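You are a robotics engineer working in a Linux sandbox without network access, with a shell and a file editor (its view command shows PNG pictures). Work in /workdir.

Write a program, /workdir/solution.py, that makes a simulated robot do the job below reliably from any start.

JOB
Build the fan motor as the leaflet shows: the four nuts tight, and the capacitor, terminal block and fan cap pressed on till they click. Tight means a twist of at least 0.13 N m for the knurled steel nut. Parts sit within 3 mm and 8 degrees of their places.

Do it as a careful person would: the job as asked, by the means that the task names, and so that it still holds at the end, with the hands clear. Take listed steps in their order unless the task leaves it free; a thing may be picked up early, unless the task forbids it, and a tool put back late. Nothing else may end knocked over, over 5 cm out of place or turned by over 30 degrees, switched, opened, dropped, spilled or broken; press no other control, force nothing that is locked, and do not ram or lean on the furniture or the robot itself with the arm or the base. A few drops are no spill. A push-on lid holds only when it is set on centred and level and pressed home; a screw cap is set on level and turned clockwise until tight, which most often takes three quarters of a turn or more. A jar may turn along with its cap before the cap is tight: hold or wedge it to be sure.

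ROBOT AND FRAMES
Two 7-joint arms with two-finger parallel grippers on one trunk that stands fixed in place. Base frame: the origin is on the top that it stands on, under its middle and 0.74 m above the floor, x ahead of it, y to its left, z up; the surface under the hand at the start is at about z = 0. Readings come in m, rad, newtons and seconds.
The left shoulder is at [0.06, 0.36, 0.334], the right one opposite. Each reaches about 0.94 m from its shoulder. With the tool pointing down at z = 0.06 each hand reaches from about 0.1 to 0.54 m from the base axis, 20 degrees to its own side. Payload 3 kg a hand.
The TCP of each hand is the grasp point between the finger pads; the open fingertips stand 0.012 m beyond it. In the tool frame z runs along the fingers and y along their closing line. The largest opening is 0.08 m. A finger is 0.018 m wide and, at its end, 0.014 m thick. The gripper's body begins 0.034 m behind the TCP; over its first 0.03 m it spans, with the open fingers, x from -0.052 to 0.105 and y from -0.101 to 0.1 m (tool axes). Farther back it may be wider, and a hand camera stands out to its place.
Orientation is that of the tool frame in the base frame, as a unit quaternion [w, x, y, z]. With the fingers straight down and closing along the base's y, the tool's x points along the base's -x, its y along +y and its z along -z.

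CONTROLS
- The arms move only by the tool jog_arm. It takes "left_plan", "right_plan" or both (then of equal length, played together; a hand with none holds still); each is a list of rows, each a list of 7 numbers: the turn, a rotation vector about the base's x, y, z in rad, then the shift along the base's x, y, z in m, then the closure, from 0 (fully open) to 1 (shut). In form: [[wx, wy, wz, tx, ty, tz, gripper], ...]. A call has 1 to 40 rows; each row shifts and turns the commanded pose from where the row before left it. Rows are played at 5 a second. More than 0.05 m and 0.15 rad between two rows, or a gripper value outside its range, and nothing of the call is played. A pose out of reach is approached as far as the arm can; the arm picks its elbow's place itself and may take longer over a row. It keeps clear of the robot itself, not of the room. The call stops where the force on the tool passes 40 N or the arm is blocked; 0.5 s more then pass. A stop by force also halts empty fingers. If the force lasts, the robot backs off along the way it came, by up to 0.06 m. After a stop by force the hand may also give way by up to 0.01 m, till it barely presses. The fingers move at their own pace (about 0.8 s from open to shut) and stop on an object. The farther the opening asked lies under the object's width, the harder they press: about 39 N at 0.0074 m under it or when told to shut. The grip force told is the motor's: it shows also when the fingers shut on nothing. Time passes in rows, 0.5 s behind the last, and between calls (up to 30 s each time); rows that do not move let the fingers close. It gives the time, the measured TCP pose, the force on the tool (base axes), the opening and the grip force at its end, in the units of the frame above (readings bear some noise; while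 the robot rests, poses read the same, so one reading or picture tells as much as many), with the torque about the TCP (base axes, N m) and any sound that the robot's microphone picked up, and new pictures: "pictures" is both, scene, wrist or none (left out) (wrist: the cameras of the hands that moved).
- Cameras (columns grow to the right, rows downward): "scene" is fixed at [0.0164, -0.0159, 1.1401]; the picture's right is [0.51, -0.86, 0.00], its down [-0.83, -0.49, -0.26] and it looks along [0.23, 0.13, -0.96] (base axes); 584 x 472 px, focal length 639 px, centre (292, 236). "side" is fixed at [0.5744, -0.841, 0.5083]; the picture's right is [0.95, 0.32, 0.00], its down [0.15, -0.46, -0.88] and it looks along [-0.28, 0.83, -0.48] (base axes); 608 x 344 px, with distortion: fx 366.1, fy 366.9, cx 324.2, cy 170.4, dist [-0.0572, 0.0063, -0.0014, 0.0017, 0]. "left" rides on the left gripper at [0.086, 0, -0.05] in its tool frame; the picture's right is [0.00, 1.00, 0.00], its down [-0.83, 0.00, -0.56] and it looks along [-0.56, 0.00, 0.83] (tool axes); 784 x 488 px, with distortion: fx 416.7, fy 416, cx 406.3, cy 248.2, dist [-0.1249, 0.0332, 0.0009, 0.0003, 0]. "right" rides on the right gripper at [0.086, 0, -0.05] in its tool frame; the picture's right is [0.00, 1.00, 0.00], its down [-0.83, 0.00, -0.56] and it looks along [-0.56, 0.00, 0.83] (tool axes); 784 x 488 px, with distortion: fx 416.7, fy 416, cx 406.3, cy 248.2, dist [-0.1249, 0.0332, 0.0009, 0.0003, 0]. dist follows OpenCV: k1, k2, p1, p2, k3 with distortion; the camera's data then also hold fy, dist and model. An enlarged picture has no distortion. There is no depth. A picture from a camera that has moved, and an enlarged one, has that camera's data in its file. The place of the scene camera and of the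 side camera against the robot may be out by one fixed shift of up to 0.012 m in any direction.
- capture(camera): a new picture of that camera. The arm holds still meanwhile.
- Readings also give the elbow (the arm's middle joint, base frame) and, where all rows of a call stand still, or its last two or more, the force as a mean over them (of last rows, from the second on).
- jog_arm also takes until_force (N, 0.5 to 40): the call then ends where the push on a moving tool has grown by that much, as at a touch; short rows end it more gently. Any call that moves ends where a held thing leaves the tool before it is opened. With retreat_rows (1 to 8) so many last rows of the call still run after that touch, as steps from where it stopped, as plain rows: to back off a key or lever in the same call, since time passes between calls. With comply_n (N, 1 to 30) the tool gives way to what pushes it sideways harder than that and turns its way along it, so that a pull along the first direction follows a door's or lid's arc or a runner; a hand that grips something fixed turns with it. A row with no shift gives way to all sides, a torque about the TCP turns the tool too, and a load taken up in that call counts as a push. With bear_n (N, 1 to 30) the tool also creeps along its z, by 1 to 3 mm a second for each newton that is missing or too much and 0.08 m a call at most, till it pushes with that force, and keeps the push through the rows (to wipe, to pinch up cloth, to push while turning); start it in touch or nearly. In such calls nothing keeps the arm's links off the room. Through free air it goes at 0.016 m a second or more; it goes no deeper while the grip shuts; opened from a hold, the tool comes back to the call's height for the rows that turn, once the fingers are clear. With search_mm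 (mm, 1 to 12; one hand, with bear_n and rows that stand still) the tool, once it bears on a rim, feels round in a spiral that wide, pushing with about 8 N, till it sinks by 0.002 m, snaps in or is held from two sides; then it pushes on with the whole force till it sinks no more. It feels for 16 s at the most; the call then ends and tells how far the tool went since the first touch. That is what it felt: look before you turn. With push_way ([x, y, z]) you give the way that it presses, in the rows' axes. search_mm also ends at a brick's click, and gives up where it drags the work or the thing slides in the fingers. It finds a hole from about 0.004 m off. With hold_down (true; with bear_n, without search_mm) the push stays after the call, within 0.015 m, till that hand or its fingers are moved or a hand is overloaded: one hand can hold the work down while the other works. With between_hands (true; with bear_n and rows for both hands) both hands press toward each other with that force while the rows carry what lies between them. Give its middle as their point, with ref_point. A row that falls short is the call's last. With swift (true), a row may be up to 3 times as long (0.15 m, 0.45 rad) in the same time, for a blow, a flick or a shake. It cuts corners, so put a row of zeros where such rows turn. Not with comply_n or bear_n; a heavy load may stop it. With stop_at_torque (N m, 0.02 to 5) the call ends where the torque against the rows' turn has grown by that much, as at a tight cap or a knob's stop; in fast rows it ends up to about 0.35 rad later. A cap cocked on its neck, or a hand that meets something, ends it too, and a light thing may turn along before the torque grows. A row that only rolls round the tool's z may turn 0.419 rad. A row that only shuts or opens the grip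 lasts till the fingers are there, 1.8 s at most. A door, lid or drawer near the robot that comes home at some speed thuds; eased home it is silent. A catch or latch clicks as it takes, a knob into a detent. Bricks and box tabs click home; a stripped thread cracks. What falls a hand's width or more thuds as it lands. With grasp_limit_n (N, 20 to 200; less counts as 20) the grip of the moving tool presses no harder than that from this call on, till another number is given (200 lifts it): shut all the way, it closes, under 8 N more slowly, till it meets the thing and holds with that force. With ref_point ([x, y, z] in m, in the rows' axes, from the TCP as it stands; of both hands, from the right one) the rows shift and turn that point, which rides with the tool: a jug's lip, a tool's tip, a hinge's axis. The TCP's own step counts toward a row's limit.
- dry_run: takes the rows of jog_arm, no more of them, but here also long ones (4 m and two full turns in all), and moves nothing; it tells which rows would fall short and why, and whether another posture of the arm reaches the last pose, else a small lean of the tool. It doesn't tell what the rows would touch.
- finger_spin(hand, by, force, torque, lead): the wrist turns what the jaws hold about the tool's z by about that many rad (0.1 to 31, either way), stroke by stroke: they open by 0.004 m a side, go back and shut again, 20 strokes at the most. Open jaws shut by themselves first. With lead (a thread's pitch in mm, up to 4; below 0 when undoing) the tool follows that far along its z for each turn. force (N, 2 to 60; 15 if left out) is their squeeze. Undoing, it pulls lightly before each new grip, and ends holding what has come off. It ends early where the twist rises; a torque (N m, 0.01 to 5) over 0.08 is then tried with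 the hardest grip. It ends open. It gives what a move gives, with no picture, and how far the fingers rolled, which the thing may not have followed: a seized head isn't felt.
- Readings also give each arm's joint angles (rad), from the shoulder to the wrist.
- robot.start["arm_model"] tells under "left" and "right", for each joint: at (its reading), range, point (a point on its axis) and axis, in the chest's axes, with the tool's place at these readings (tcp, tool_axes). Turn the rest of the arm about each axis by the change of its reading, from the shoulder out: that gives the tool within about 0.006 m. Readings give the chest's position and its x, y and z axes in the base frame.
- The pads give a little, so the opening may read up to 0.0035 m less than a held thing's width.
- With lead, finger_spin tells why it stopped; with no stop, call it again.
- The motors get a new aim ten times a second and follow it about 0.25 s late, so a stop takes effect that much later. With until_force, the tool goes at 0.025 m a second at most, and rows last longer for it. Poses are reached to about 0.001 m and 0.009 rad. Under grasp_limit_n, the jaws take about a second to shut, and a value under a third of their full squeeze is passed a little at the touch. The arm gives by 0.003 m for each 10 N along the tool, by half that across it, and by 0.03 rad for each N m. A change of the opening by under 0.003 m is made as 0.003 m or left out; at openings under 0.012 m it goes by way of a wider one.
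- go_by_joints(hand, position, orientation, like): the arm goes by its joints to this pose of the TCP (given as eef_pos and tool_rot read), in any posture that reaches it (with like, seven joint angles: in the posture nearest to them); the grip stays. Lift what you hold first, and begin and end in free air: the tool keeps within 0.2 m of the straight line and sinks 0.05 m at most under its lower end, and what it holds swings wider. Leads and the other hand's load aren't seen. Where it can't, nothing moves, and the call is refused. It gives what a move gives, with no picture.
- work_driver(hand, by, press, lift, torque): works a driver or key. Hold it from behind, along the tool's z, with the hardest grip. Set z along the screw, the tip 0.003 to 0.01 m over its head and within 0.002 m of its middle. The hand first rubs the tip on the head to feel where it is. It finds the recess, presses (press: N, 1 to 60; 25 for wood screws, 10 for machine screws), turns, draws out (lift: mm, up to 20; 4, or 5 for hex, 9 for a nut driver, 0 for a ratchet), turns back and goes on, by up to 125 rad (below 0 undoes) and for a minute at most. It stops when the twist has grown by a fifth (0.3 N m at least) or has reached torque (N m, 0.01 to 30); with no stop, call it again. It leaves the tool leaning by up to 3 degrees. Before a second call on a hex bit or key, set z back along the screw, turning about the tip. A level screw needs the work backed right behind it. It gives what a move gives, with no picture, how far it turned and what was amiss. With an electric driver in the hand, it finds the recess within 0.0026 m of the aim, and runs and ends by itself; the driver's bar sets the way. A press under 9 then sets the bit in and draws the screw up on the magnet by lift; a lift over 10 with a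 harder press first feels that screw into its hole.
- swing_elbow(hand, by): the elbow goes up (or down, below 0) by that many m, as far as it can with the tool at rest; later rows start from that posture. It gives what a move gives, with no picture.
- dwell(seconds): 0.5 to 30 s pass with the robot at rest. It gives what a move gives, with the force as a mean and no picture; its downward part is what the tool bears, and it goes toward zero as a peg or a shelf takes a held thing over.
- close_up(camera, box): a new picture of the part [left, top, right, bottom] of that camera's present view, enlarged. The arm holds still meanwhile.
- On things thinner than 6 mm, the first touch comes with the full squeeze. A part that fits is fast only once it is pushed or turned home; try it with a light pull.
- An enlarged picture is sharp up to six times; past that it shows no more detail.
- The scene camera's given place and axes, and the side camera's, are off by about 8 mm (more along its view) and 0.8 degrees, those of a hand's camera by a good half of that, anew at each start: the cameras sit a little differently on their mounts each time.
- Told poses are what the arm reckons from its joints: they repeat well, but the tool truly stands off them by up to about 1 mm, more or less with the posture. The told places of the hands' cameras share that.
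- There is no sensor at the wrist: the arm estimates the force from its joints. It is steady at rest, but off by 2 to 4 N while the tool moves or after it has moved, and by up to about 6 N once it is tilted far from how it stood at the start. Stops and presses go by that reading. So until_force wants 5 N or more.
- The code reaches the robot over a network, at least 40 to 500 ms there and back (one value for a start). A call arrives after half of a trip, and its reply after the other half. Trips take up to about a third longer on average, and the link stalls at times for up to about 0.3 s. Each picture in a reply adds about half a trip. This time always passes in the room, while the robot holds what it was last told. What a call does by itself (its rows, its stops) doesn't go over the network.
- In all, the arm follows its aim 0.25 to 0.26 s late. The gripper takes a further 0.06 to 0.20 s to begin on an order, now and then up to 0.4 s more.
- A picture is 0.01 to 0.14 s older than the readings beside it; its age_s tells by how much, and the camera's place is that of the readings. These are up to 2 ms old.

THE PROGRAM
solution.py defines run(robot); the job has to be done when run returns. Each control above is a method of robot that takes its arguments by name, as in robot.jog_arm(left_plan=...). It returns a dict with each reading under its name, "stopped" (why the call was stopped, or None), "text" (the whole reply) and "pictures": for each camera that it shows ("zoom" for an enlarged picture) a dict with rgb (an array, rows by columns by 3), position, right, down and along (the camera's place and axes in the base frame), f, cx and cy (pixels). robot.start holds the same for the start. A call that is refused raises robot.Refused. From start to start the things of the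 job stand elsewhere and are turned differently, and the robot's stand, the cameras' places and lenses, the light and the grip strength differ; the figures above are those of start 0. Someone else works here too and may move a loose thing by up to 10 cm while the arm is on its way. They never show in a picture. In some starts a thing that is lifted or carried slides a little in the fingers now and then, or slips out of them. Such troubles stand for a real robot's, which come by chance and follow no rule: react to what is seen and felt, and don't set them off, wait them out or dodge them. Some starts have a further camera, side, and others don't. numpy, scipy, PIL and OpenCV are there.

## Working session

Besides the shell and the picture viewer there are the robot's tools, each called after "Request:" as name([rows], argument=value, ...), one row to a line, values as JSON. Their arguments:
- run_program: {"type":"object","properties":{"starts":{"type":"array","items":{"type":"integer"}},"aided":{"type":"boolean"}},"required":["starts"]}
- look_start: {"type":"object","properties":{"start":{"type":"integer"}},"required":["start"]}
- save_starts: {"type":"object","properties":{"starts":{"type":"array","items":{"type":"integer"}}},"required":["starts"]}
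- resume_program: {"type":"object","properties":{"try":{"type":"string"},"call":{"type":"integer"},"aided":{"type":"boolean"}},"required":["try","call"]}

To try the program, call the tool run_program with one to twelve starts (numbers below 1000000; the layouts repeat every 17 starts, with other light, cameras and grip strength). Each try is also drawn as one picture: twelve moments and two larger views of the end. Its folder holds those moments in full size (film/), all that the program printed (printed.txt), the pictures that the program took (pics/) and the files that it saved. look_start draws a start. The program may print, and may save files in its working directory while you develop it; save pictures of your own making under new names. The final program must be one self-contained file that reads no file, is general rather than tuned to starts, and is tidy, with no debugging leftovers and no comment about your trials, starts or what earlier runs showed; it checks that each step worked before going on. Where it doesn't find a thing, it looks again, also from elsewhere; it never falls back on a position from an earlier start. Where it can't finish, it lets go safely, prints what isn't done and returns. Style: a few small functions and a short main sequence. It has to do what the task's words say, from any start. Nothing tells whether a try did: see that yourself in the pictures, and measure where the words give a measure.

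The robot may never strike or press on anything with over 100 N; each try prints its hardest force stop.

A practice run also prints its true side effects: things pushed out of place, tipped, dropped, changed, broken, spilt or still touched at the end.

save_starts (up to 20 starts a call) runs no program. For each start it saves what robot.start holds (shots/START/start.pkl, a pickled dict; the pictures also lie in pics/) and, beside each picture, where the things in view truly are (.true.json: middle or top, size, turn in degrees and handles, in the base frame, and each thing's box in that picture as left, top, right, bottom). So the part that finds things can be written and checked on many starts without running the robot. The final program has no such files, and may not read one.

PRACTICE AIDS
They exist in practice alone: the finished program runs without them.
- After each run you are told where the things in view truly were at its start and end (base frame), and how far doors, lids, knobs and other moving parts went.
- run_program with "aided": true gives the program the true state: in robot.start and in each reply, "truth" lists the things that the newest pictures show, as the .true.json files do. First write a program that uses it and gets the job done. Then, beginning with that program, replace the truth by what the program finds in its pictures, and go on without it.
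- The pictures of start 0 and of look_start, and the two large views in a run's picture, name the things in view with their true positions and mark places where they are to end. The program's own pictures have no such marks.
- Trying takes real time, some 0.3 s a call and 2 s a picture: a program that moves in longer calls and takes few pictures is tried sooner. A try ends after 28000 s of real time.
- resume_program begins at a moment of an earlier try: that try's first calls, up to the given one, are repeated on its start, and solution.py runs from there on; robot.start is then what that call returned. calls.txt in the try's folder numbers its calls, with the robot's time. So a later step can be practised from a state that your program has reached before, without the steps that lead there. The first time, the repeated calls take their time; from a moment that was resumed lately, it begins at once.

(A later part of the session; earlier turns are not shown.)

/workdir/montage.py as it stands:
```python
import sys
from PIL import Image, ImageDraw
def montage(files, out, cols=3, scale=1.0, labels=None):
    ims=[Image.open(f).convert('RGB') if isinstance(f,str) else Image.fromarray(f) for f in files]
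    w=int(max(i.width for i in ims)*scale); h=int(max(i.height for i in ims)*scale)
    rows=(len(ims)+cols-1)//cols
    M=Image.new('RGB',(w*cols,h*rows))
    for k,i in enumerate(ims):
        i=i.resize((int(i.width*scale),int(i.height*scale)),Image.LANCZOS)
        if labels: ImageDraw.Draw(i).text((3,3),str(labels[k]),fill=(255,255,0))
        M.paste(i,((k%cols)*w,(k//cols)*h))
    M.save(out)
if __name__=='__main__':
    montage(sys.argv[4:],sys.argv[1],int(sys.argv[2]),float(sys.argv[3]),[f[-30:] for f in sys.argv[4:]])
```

```bash
cd /workdir; ls -R runs/003_start6; cat runs/003_start6/calls.txt | cut -c1-200; head -80 runs/003_start6/printed.txt | cut -c1-400
```

```text
runs/003_start6:
calls.txt
film
film.png
pics
printed.txt
solution.py

runs/003_start6/film:
00_0s.png
01_0s.png
02_0s.png
03_7s.png
04_7s.png
05_7s.png
06_7s.png
07_7s.png
08_7s.png
09_8s.png
10_8s.png
11_8s.png

runs/003_start6/pics:
000_left.json
000_left.png
000_right.json
000_right.png
000_scene.json
000_scene.png
000_side.json
000_side.png
003_right.json
003_right.png
004_zoom.json
004_zoom.png
005_zoom.json
005_zoom.png
006_zoom.json
006_zoom.png
007_zoom.json
007_zoom.png
010_right.json
010_right.png
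011_zoom.json
011_zoom.png
012_zoom.json
012_zoom.png
013_zoom.json
013_zoom.png
014_zoom.json
014_zoom.png
1 1.2 s jog_arm
2 3.1 s jog_arm
3 3.3 s capture
4 3.7 s close_up
5 4.1 s close_up
6 4.5 s close_up
7 4.8 s close_up
8 6.5 s jog_arm
9 6.8 s capture
10 7.1 s close_up
11 7.5 s close_up
12 7.9 s close_up
13 8.2 s close_up
time_s: 1.2
left_eef_pos: [0.4814, 0.3738, 0.3106]
left_tool_rot: [0.001, 0.001, 1.0, 0.0]
left_wrist_force: [-2.1, 1.3, -0.4]
left_moment: [-0.09, -0.03, 0.01]
left_finger_gap: 0.0802
left_grasp_force: 0.2
left_joint angles: [0.005, -0.358, -0.035, 2.506, -0.014, 0.991, -0.021]
left_elbow: [0.0269, 0.3631, 0.6591]
right_eef_pos: [0.5509, -0.1087, 0.2961]
right_tool_rot: [0.0, 0.0, 1.0, -0.001]
right_wrist_force: [0.7, 0.6, 0.7]
right_moment: [0.0, 0.1, 0.02]
right_finger_gap: 0.0802
right_grasp_force: 0.1
right_joint angles: [0.389, 0.047, 0.084, 2.107, -0.005, 0.988, 0.478]
right_elbow: [0.1469, -0.3171, 0.646]
left joints allow a turn about the tool's z of: [4.363, -2.269]
the left wrist leant on something, up to 52 N
chest position: [0.0001, 0.0, 0.3339]
chest axes: [[1.0, 0.0, 0.0001], [0.0, 1.0, -0.0001], [-0.0001, 0.0001, 1.0]]
stops so far: 1
stopped in row 3 (left hand): the arm was blocked; the commanded pose is now the measured one
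time_s: 3.1
left_eef_pos: [0.4815, 0.3738, 0.3103]
left_tool_rot: [0.0, 0.001, 1.0, 0.0]
left_wrist_force: [-2.3, 1.1, 0.3]
left_moment: [-0.06, -0.04, -0.03]
left_finger_gap: 0.0802
left_grasp_force: 0.1
left_joint angles: [0.005, -0.356, -0.035, 2.506, -0.016, 0.991, -0.021]
left_elbow: [0.0269, 0.3631, 0.6591]
right_eef_pos: [0.4595, 0.0799, 0.3003]
right_tool_rot: [0.075, 0.0, 0.997, 0.001]
right_wrist_force: [0.3, -0.5, 1.3]
right_moment: [0.14, -0.15, 0.1]
right_finger_gap: 0.0802
right_grasp_force: 0.0
right_joint angles: [0.602, 0.124, 0.265, 2.028, -0.187, 0.902, 0.974]
right_elbow: [0.145, -0.2752, 0.6381]
right joints allow a turn about the tool's z of: [1.047, -5.061]
chest position: [0.0001, 0.0, 0.3339]
chest axes: [[1.0, 0.0001, 0.0], [-0.0001, 1.0, 0.0], [0.0, 0.0, 1.0]]
stops so far: 1
2.28 times; it has an f, cx and cy of its own
{'position': array([0.3669, 0.08  , 0.3372]), 'right': array([-5.0e-04,  1.0e+00,  1.1e-03]), 'down': array([ 7.336e-01, -5.000e-04,  6.797e-01]), 'along': array([ 0.6797,  0.0012, -0.7336]), 'f': 949.2, 'cx': 64.2, 'cy': 240.4, 'age_s': 0.044, 'rgb': (488, 784, 3)}
time_s: 6.5
left_eef_pos: [0.4816, 0.3737, 0.3103]
left_tool_rot: [0.0, 0.001, 1.0, 0.0]
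left_wrist_force: [-2.4, 1.2, 0.2]
left_moment: [-0.08, -0.04, -0.02]
left_finger_gap: 0.0802
left_grasp_force: 0.0
left_joint angles: [0.005, -0.356, -0.035, 2.506, -0.016, 0.991, -0.021]
left_elbow: [0.0269, 0.3631, 0.6591]
right_eef_pos: [0.4994, 0.0798, 0.3299]
right_tool_rot: [0.296, 0.0, 0.955, 0.001]
right_wrist_force: [-2.2, -0.5, -1.3]
right_moment: [0.02, -0.19, 0.11]
right_finger_gap: 0.0802
right_grasp_force: 0.0
right_joint angles: [0.648, 0.08, 0.209, 2.1, -0.763, 0.689, 1.389]
right_elbow: [0.1338, -0.2828, 0.6429]
right joints allow a turn about the tool's z of: [0.698, -5.061]
chest position: [0.0001, 0.0, 0.3339]
chest axes: [[1.0, 0.0, 0.0], [0.0, 1.0, 0.0], [0.0, 0.0, 1.0]]
stops so far: 1
[{'name': 'motor base', 'centre': [0.29, 0.09, 0.041], 'size': [0.18, 0.104, 0.082], 'yaw': -90.0, 'tilt': 0, 'foot_top_z': [0.0, 0.082]}, {'name': 'ball bearing', 'centre': [0.288, 0.377, 0.017], 'size': [0.022, 0.022, 0.007], 'yaw': -85.0, 'tilt': 0, 'foot_top_z': [0.013, 0.02]}, {'name': 'ball bearing', 'centre': [0.295, 0.298, 0.017], 'size': [0.022, 0.022, 0.007], 'yaw': -85.0, 'tilt': 0, 'fo
```

View /workdir/runs/003_start6/film.png

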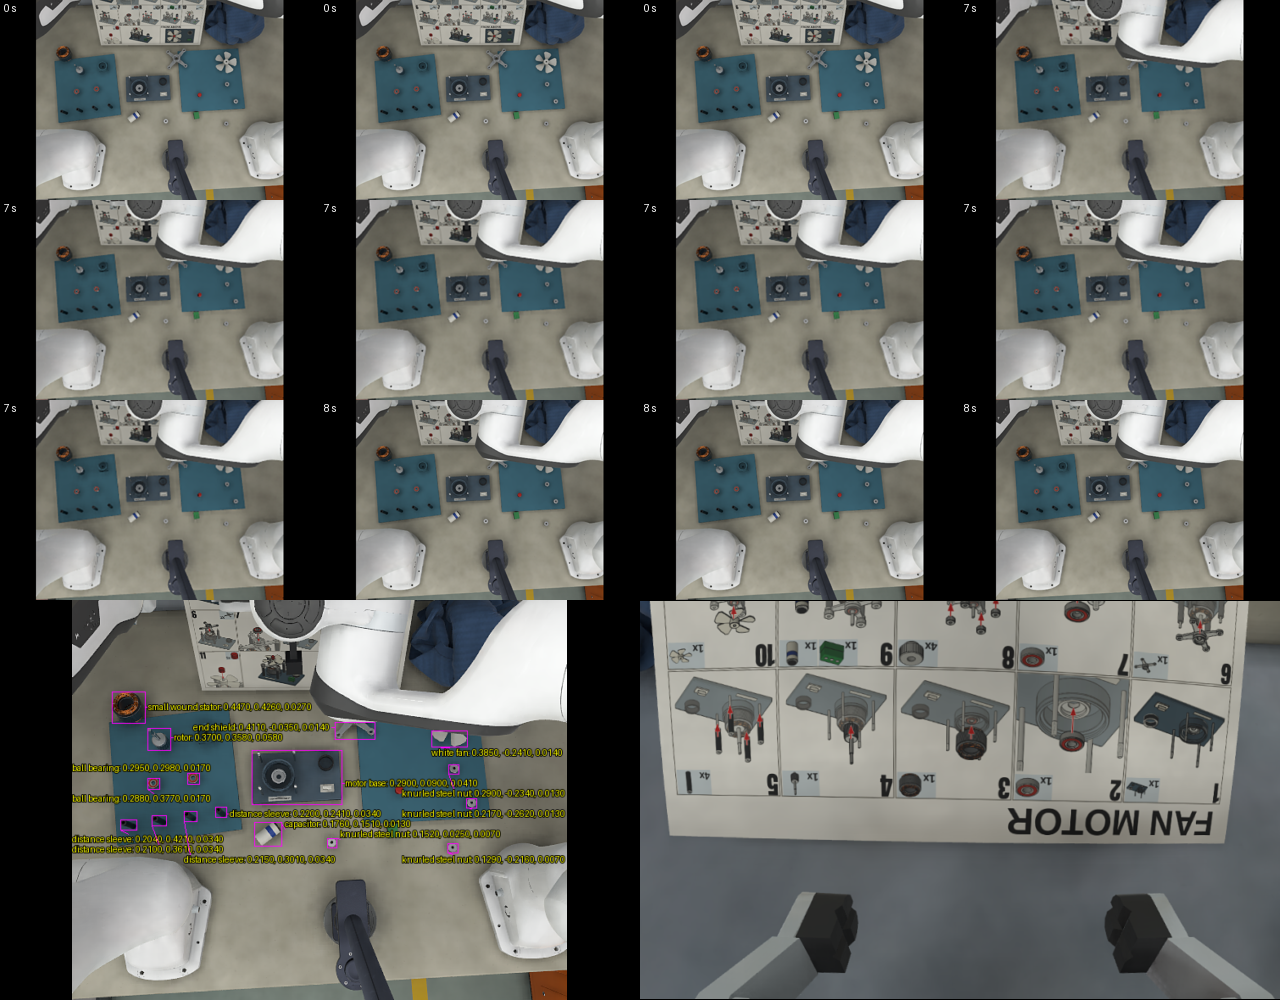

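```bash
cd /workdir; python3 - <<'E'
from PIL import Image
import numpy as np
from montage import montage
d='runs/003_start6/pics/'
ims=[np.array(Image.open(d+f'{n:03d}_zoom.png').rotate(180)) for n in (14,13,12,11)]
montage(ims,'tmp/a.png',2)
ims=[np.array(Image.open(d+f'{n:03d}_zoom.png').rotate(180)) for n in (7,6,5,4)]
montage(ims,'tmp/b.png',2)
E
```

```text
(no output)
```

View /workdir/tmp/a.png

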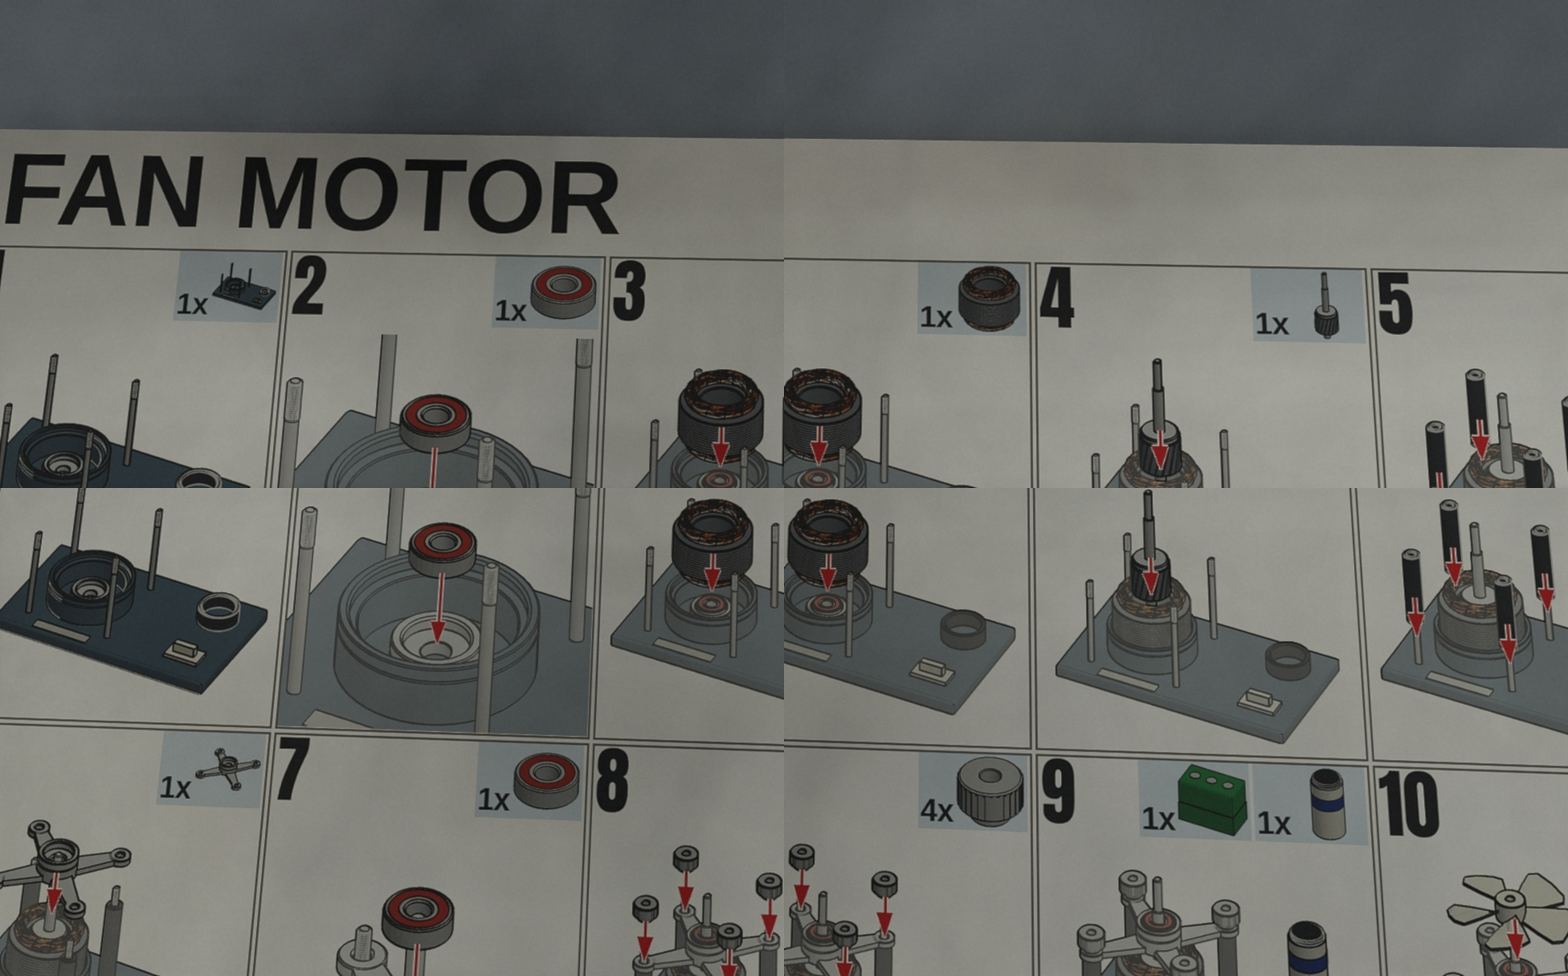

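View /workdir/tmp/b.png

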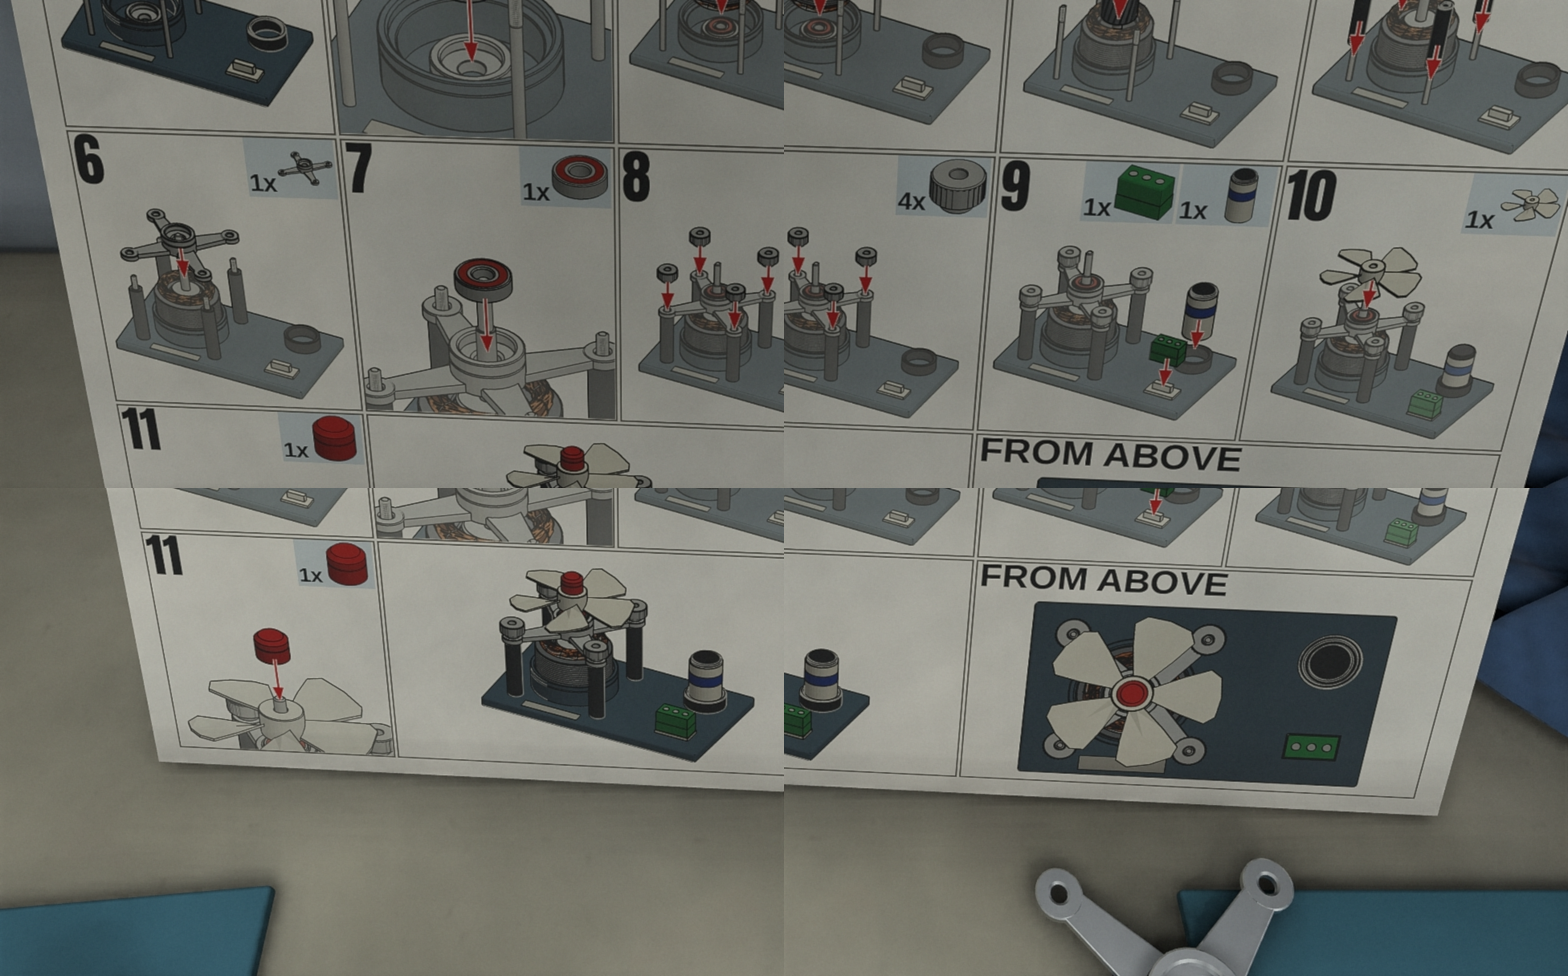

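```bash
cd /workdir; python3 montage.py tmp/a.png 3 1 shots/{1,2,3,5,6,8,9,10,11,12,13,14}/pics/000_side.png
```

```text
(no output)
```

View /workdir/tmp/a.png

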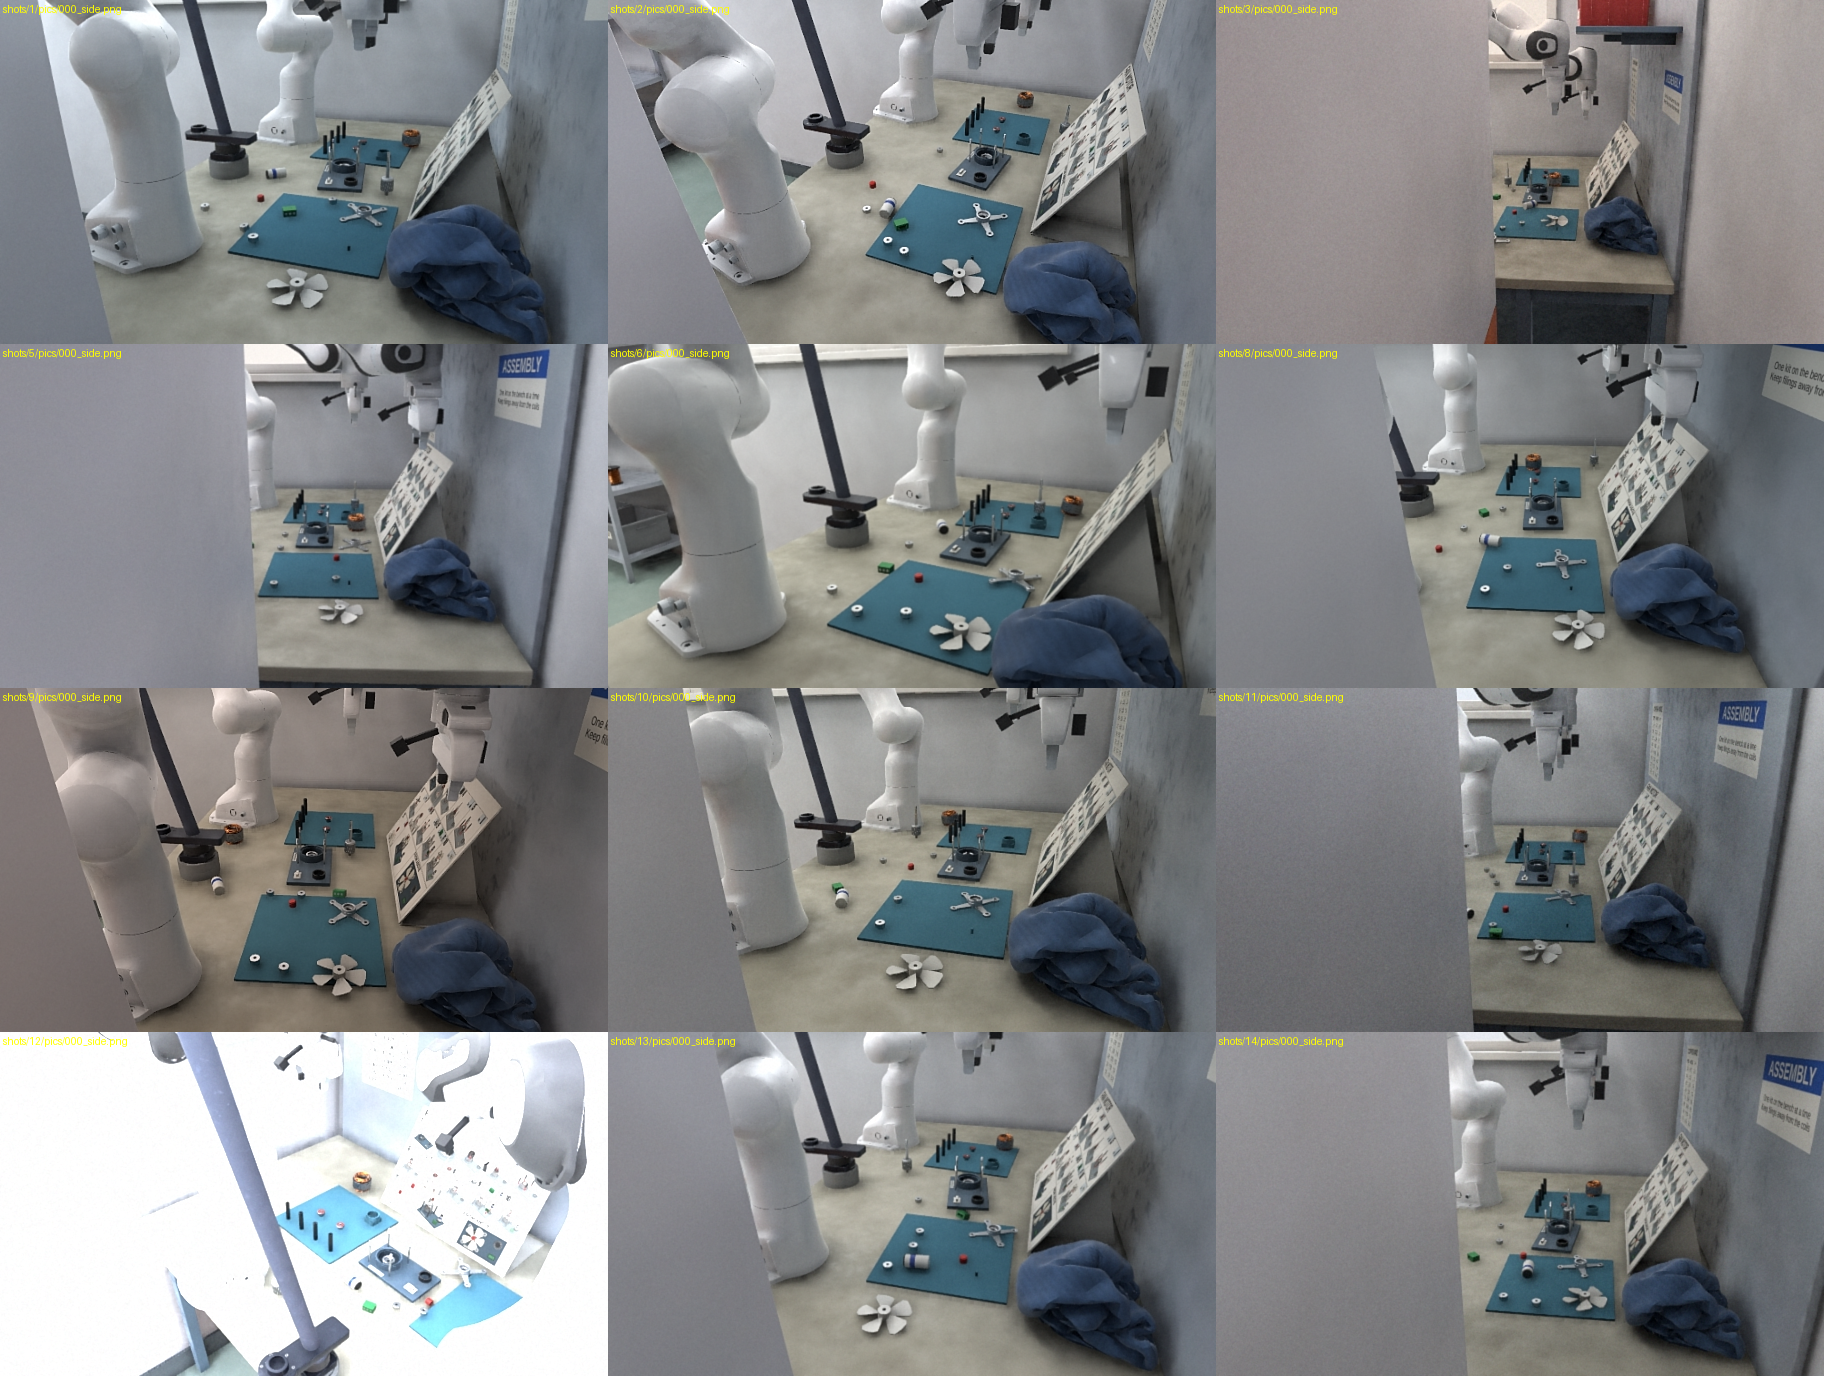

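```bash
cd /workdir; cat > cam.py <<'E'
import numpy as np, cv2, json, pickle
from PIL import Image
def loadpic(path):
    p=json.load(open(path.replace('.png','.json'))); p={k:(np.array(v) if isinstance(v,list) else v) for k,v in p.items()}
    p['rgb']=np.array(Image.open(path).convert('RGB')); return p
def K(p): return np.array([[p['f'],0,p['cx']],[0,p.get('fy',p['f']),p['cy']],[0,0,1.]])
def ray(p,uv):
    uv=np.array(uv,float).reshape(-1,1,2)
    n=cv2.undistortPoints(uv,K(p),p.get('dist',np.zeros(5))).reshape(-1,2)
    d=n[:,:1]*p['right']+n[:,1:]*p['down']+p['along']
    return d
def hit(p,uv,axis,val):
    d=ray(p,uv); t=(val-p['position'][axis])/d[:,axis]
    return p['position']+d*t[:,None]
def proj(p,X):
    X=np.array(X,float).reshape(-1,3)-p['position']
    c=np.stack([X@p['right'],X@p['down'],X@p['along']],1)
    return cv2.projectPoints(c,np.zeros(3),np.zeros(3),K(p),p.get('dist',np.zeros(5)))[0].reshape(-1,2)
E
python3 - <<'E'
from cam import *
np.set_printoptions(precision=3,suppress=True)
Image.open('shots/3/pics/000_side.png').crop((260,0,500,344)).resize((960,1376),Image.LANCZOS).save('tmp/a.png')
p=loadpic('shots/2/pics/000_scene.png')
for z in (0.55,0.58,0.6,0.62,0.64): print(z,hit(p,[(125,28),(582,118)],2,z).ravel())
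p=loadpic('shots/3/pics/000_side.png')
for y in (-0.6,-0.5,-0.4): print(y,hit(p,[(362,28),(362,33),(466,32)],1,y).ravel())
E
```

```text
0.55 [ 0.597  0.68   0.55   0.487 -0.461  0.55 ]
0.58 [ 0.533  0.618  0.58   0.433 -0.417  0.58 ]
0.6 [ 0.491  0.577  0.6    0.398 -0.387  0.6  ]
0.62 [ 0.448  0.536  0.62   0.362 -0.358  0.62 ]
0.64 [ 0.406  0.495  0.64   0.327 -0.328  0.64 ]
-0.6 [ 0.48  -0.6    0.608  0.48  -0.6    0.598  0.693 -0.6    0.601]
-0.5 [ 0.48  -0.5    0.61   0.48  -0.5    0.599  0.714 -0.5    0.602]
-0.4 [ 0.481 -0.4    0.611  0.481 -0.4    0.599  0.736 -0.4    0.603]
```

View /workdir/tmp/a.png

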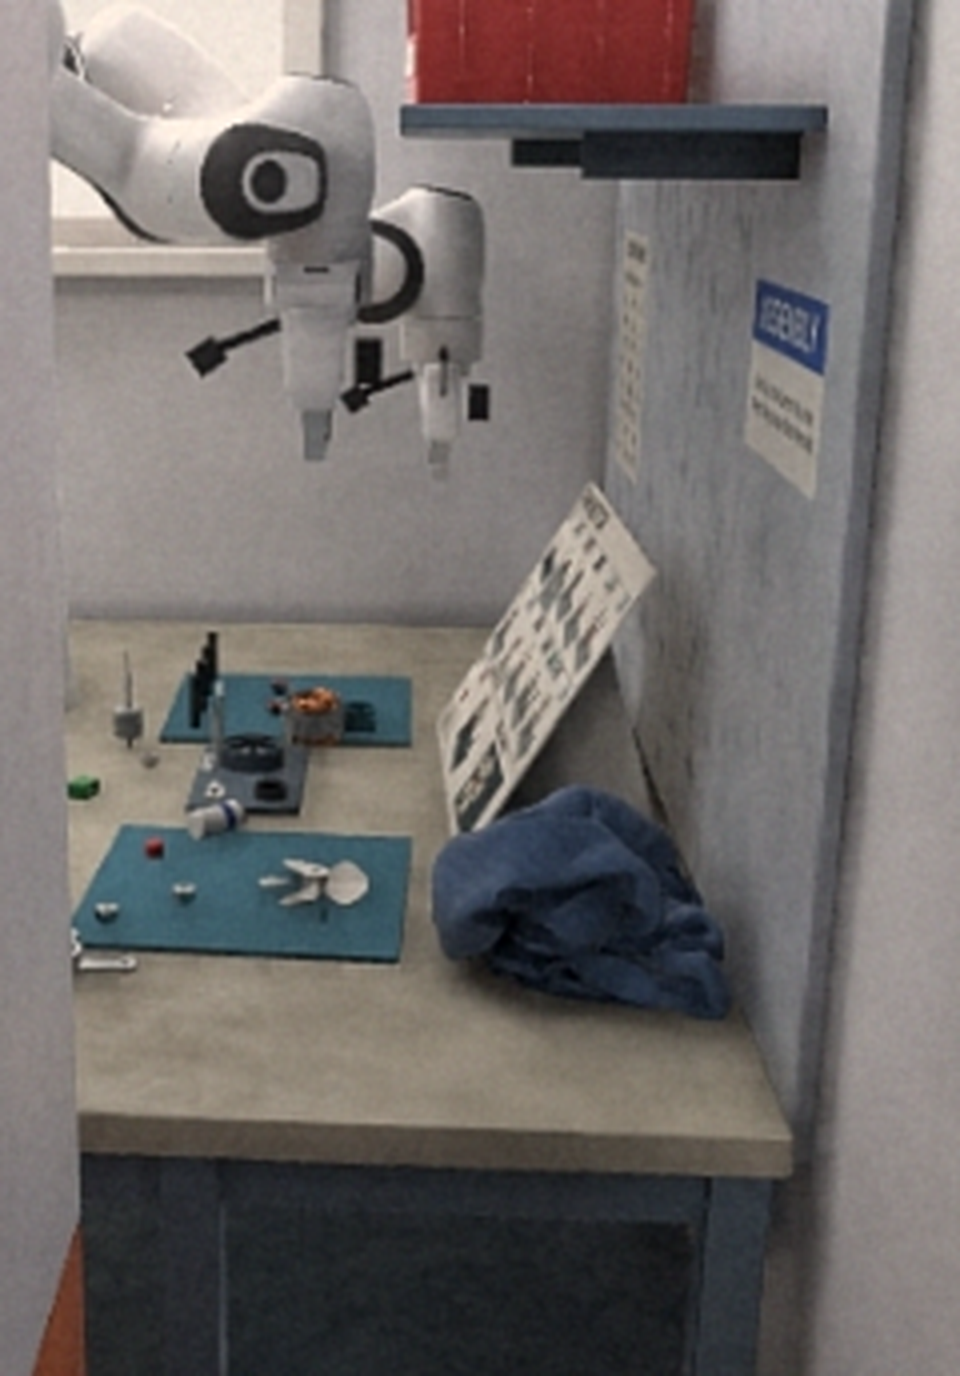

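```bash
cd /workdir; cat > lib0.py <<'E'
import numpy as np, pickle, cv2
from scipy.spatial.transform import Rotation as Rot
np.set_printoptions(precision=4,suppress=True)
def rot(q): return Rot.from_quat([q[1],q[2],q[3],q[0]])
DOWN=rot([0,0,1,0])
def Rz(a): return Rot.from_rotvec([0,0,a])
def Ry(a): return Rot.from_rotvec([0,a,0])
CAMP=np.array([0.086,0,-0.05]); CAMA=np.array([-0.562,0,0.827])
class B:
    def __init__(s,robot): s.robot=robot; s.r=robot.start; s.g={'left':0,'right':0}
    def pose(s,h): return np.array(s.r[h+'_eef_pos']), rot(s.r[h+'_tool_rot'])
    def move(s,h,p,R=None,g=None,step=0.045,**kw):
        if g is not None: s.g[h]=g
        p0,R0=s.pose(h); R=R0 if R is None else R
        d=np.array(p)-p0; w=(R*R0.inv()).as_rotvec()
        n=int(max(1,np.ceil(np.linalg.norm(d)/step),np.ceil(np.linalg.norm(w)/0.14)))
        return s.jog(h,[list(w/n)+list(d/n)+[s.g[h]]]*n,**kw)
    def jog(s,h,rows,**kw):
        s.r=s.robot.jog_arm(**{h+'_plan':rows},**kw); s.extra(); return s.r
    def extra(s):
        for l in s.r['text'].split('\n'):
            if not l.startswith(('time_s','left_','right_','chest','stops so','left joints allow','right joints allow')): print('   >',l)
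    def look(s,h,X,yaw=0,pitch=0,dist=0.16,half=0.03):
        R=Rz(yaw)*Ry(pitch)*DOWN
        p=np.array(X)-R.apply(CAMP+CAMA*dist)
        s.move(h,p,R)
        return s.zoom(h,X,half)
    def zoom(s,h,X,half):
        p,R=s.pose(h); c=R.inv().apply(np.array(X)-p)-CAMP
        x,y,z=c[1],c@[-0.827,0,-0.562],c@CAMA
        r2=(x*x+y*y)/z/z; k=1-0.1249*r2+0.0332*r2*r2
        u,v=406.3+416.7*x/z*k,248.2+416*y/z*k; w=416*half/z
        r=s.robot.close_up(camera=h,box=[int(max(0,u-w*1.6)),int(max(0,v-w)),int(min(784,u+w*1.6)),int(min(488,v+w))])
        return r
E
cat lib0.py > solution.py; cat >> solution.py <<'E'
def run(robot):
    b=B(robot); T={}
    for t in robot.start['truth']: T.setdefault(t['name'],[]).append(np.array(t['centre']))
    b.move('left',[0.40,0.40,0.24],DOWN)
    b.move('right',[0.40,-0.2,0.24],DOWN)
    base=T['motor base'][0]
    r=b.look('right',base+[0,0,-0.02],dist=0.27,half=0.07); print([t['name'] for t in r['truth']])
    b.look('right',base+[0,0.04,-0.02],pitch=0.6,dist=0.22,half=0.055)
    b.zoom('right',base+[0,-0.06,-0.03],0.045)
    b.look('right',base+[0,0.04,-0.02],yaw=1.0,pitch=-0.2,dist=0.24,half=0.055)
    b.zoom('right',base+[0,-0.06,-0.03],0.045)
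    b.look('right',T['end shield'][0],dist=0.2,half=0.05)
    b.look('right',T['end shield'][0],pitch=0.6,dist=0.2,half=0.05)
    b.look('right',T['white fan'][0],dist=0.22,half=0.05)
    b.look('right',T['white fan'][0],pitch=0.6,dist=0.22,half=0.05)
    b.look('right',T['knurled steel nut'][1],dist=0.16,half=0.015)
    b.look('right',[0.25,-0.12,0.012],dist=0.16,half=0.015)
    r=b.look('right',[0.17,-0.11,0.007],yaw=0.8,dist=0.16,half=0.03)
    r=robot.capture(camera='right');print(r['truth'])
    b.move('right',[0.25,-0.2,0.24],DOWN)
    b.look('left',T['small wound stator'][0],dist=0.22,half=0.04)
    b.look('left',T['rotor'][0],pitch=-0.3,dist=0.25,half=0.06)
    b.look('left',T['ball bearing'][1],dist=0.2,half=0.02)
    b.look('left',T['distance sleeve'][3],yaw=-0.8,dist=0.2,half=0.035)
    b.look('left',T['capacitor'][0],yaw=-0.8,dist=0.2,half=0.035)
    b.look('left',T['capacitor'][0],yaw=-1.8,dist=0.2,half=0.035)
    r=b.move('left',[0.25,0.2,0.24],DOWN,g=1,pictures='wrist');print(r['truth'])
    robot.close_up(camera='left',box=[300,340,520,488])
    b.move('left',[0.25,0.2,0.24],DOWN,g=0.6,pictures='wrist')
    robot.close_up(camera='left',box=[280,340,540,488])
E
```

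```text
(no output)
```

Request:
run_program(starts=[6], aided=true)

```text
start 6: the program crashed; ended at 38 s after 34 calls; force stops 0; side effects: none; picture: runs/004_start6/film.png
truly, at the start (base frame, m): motor base middle [0.29, 0.09, 0.041], turned -90.0 degrees; ball bearing middle [0.288, 0.377, 0.017], turned -85.0 degrees; ball bearing middle [0.295, 0.298, 0.017], turned -85.0 degrees; small wound stator middle [0.447, 0.426, 0.027], turned 92.0 degrees; rotor middle [0.37, 0.358, 0.058], turned -162.0 degrees; distance sleeve middle [0.204, 0.421, 0.034], turned -85.0 degrees; distance sleeve middle [0.21, 0.361, 0.034], turned -85.0 degrees; distance sleeve middle [0.215, 0.301, 0.034], turned -85.0 degrees; distance sleeve middle [0.22, 0.241, 0.034], turned -85.0 degrees; end shield middle [0.411, -0.035, 0.014], turned 91.0 degrees; white fan middle [0.385, -0.241, 0.014], turned -90.0 degrees; knurled steel nut middle [0.129, -0.216, 0.007], turned -135.0 degrees; knurled steel nut middle [0.29, -0.234, 0.013], turned -161.0 degrees; knurled steel nut middle [0.152, 0.025, 0.007], turned 16.0 degrees; knurled steel nut middle [0.217, -0.262, 0.013], turned -90.0 degrees; capacitor middle [0.176, 0.151, 0.013], turned -56.0 degrees
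truly, at the end (base frame, m): motor base middle [0.29, 0.09, 0.041], turned -90.0 degrees; ball bearing middle [0.288, 0.377, 0.017], turned -85.0 degrees; ball bearing middle [0.295, 0.298, 0.017], turned -85.0 degrees; small wound stator middle [0.447, 0.426, 0.027], turned 92.0 degrees; rotor middle [0.37, 0.358, 0.058], turned -162.0 degrees; distance sleeve middle [0.204, 0.421, 0.034], turned -85.0 degrees; distance sleeve middle [0.21, 0.361, 0.034], turned -85.0 degrees; distance sleeve middle [0.215, 0.301, 0.034], turned -85.0 degrees; distance sleeve middle [0.22, 0.241, 0.034], turned -85.0 degrees; end shield middle [0.411, -0.035, 0.014], turned 91.0 degrees; white fan middle [0.385, -0.241, 0.014], turned -90.0 degrees; knurled steel nut middle [0.129, -0.216, 0.007], turned -135.0 degrees; knurled steel nut middle [0.29, -0.234, 0.013], turned -161.0 degrees; knurled steel nut middle [0.152, 0.025, 0.007], turned 16.0 degrees; knurled steel nut middle [0.217, -0.262, 0.013], turned -90.0 degrees; capacitor middle [0.176, 0.151, 0.013], turned -56.0 degrees
 'centre': [0.22, 0.241, 0.034], 'size': [0.012, 0.012, 0.056], 'yaw': -85.0, 'tilt': 0, 'foot_top_z': [0.006, 0.062]}, {'name': 'end shield', 'centre': [0.411, -0.035, 0.014], 'size': [0.084, 0.084, 0.017], 'yaw': 91.0, 'tilt': 7, 'foot_top_z': [0.0, 0.027]}, {'name': 'white fan', 'centre': [0.385, -0.241, 0.014], 'size': [0.089, 0.092, 0.016], 'yaw': -90.0, 'tilt': 0, 'foot_top_z': [0.006, 0.022]}, {'name': 'knurled steel nut', 'centre': [0.129, -0.216, 0.007], 'size': [0.018, 0.018, 0.013], 'yaw': -135.0, 'tilt': 0, 'foot_top_z': [0.0, 0.013]}, {'name': 'knurled steel nut', 'centre': [0.29, -0.234, 0.013], 'size': [0.018, 0.018, 0.013], 'yaw': -161.0, 'tilt': 0, 'foot_top_z': [0.006, 0.019]}, {'name':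 'knurled steel nut', 'centre': [0.152, 0.025, 0.007], 'size': [0.018, 0.018, 0.013], 'yaw': 16.0, 'tilt': 0, 'foot_top_z': [0.0, 0.013]}, {'name': 'knurled steel nut', 'centre': [0.217, -0.262, 0.013], 'size': [0.018, 0.018, 0.013], 'yaw': -90.0, 'tilt': 0, 'foot_top_z': [0.006, 0.019]}, {'name': 'capacitor', 'centre': [0.176, 0.151, 0.013], 'size': [0.025, 0.025, 0.049], 'yaw': -56.0, 'tilt': 90, 'foot_top_z': [0.0, 0.025]}]
   > left hand out of reach, approached as far as the arm can: row 2 (row 2: the arm would meet the robot's body; short by 0.016 m and 0.035 rad)
   > left hand out of reach, approached as far as the arm can: row 1 (row 1: the arm would meet the robot's body; short by 0.033 m and 0.035 rad)
   > left hand out of reach, approached as far as the arm can: row 1 (row 1: the arm would meet the robot's body; short by 0.034 m and 0.14 rad)
Traceback (most recent call last):
  File "solution.py", line 58, in run
    b.look('left',T['distance sleeve'][3],yaw=-0.8,dist=0.2,half=0.035)
    ~~~~~~^^^^^^^^^^^^^^^^^^^^^^^^^^^^^^^^^^^^^^^^^^^^^^^^^^^^^^^^^^^^^
  File "solution.py", line 27, in look
    return s.zoom(h,X,half)
           ~~~~~~^^^^^^^^^^
  File "solution.py", line 33, in zoom
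    r=s.robot.close_up(camera=h,box=[int(max(0,u-w*1.6)),int(max(0,v-w)),int(min(784,u+w*1.6)),int(min(488,v+w))])
Refused: -32 is not a number from 0 to 784
```

```bash
cd /workdir; ls runs/004_start6/pics/*.png | xargs -n1 basename | tr '\n' ' '; cut -c1-200 runs/004_start6/printed.txt | head; d=runs/004_start6/pics; f=($(ls $d/*zoom.png)); python3 montage.py tmp/a.png 2 1 ${f[@]:0:6};  python3 montage.py tmp/b.png 2 1 ${f[@]:6:6}; python3 montage.py tmp/c.png 2 1 ${f[@]:12:6} $d/*[1-9]_right.png
```

```text
000_left.png 000_right.png 000_scene.png 000_side.png 005_zoom.png 007_zoom.png 008_zoom.png 011_zoom.png 012_zoom.png 014_zoom.png 017_zoom.png 019_zoom.png 021_zoom.png 024_zoom.png 026_zoom.png 028_zoom.png 029_right.png 033_zoom.png 035_zoom.png 038_zoom.png ['motor base', 'ball bearing', 'ball bearing', 'small wound stator', 'rotor', 'distance sleeve', 'distance sleeve', 'distance sleeve', 'distance sleeve', 'end shield', 'white fan', 'knurled steel nut'
[{'name': 'motor base', 'centre': [0.29, 0.09, 0.041], 'size': [0.18, 0.104, 0.082], 'yaw': -90.0, 'tilt': 0, 'foot_top_z': [0.0, 0.082]}, {'name': 'ball bearing', 'centre': [0.288, 0.377, 0.017], 'si
   > left hand out of reach, approached as far as the arm can: row 2 (row 2: the arm would meet the robot's body; short by 0.016 m and 0.035 rad)
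   > left hand out of reach, approached as far as the arm can: row 1 (row 1: the arm would meet the robot's body; short by 0.033 m and 0.035 rad)
   > left hand out of reach, approached as far as the arm can: row 1 (row 1: the arm would meet the robot's body; short by 0.034 m and 0.14 rad)
Traceback (most recent call last):
```

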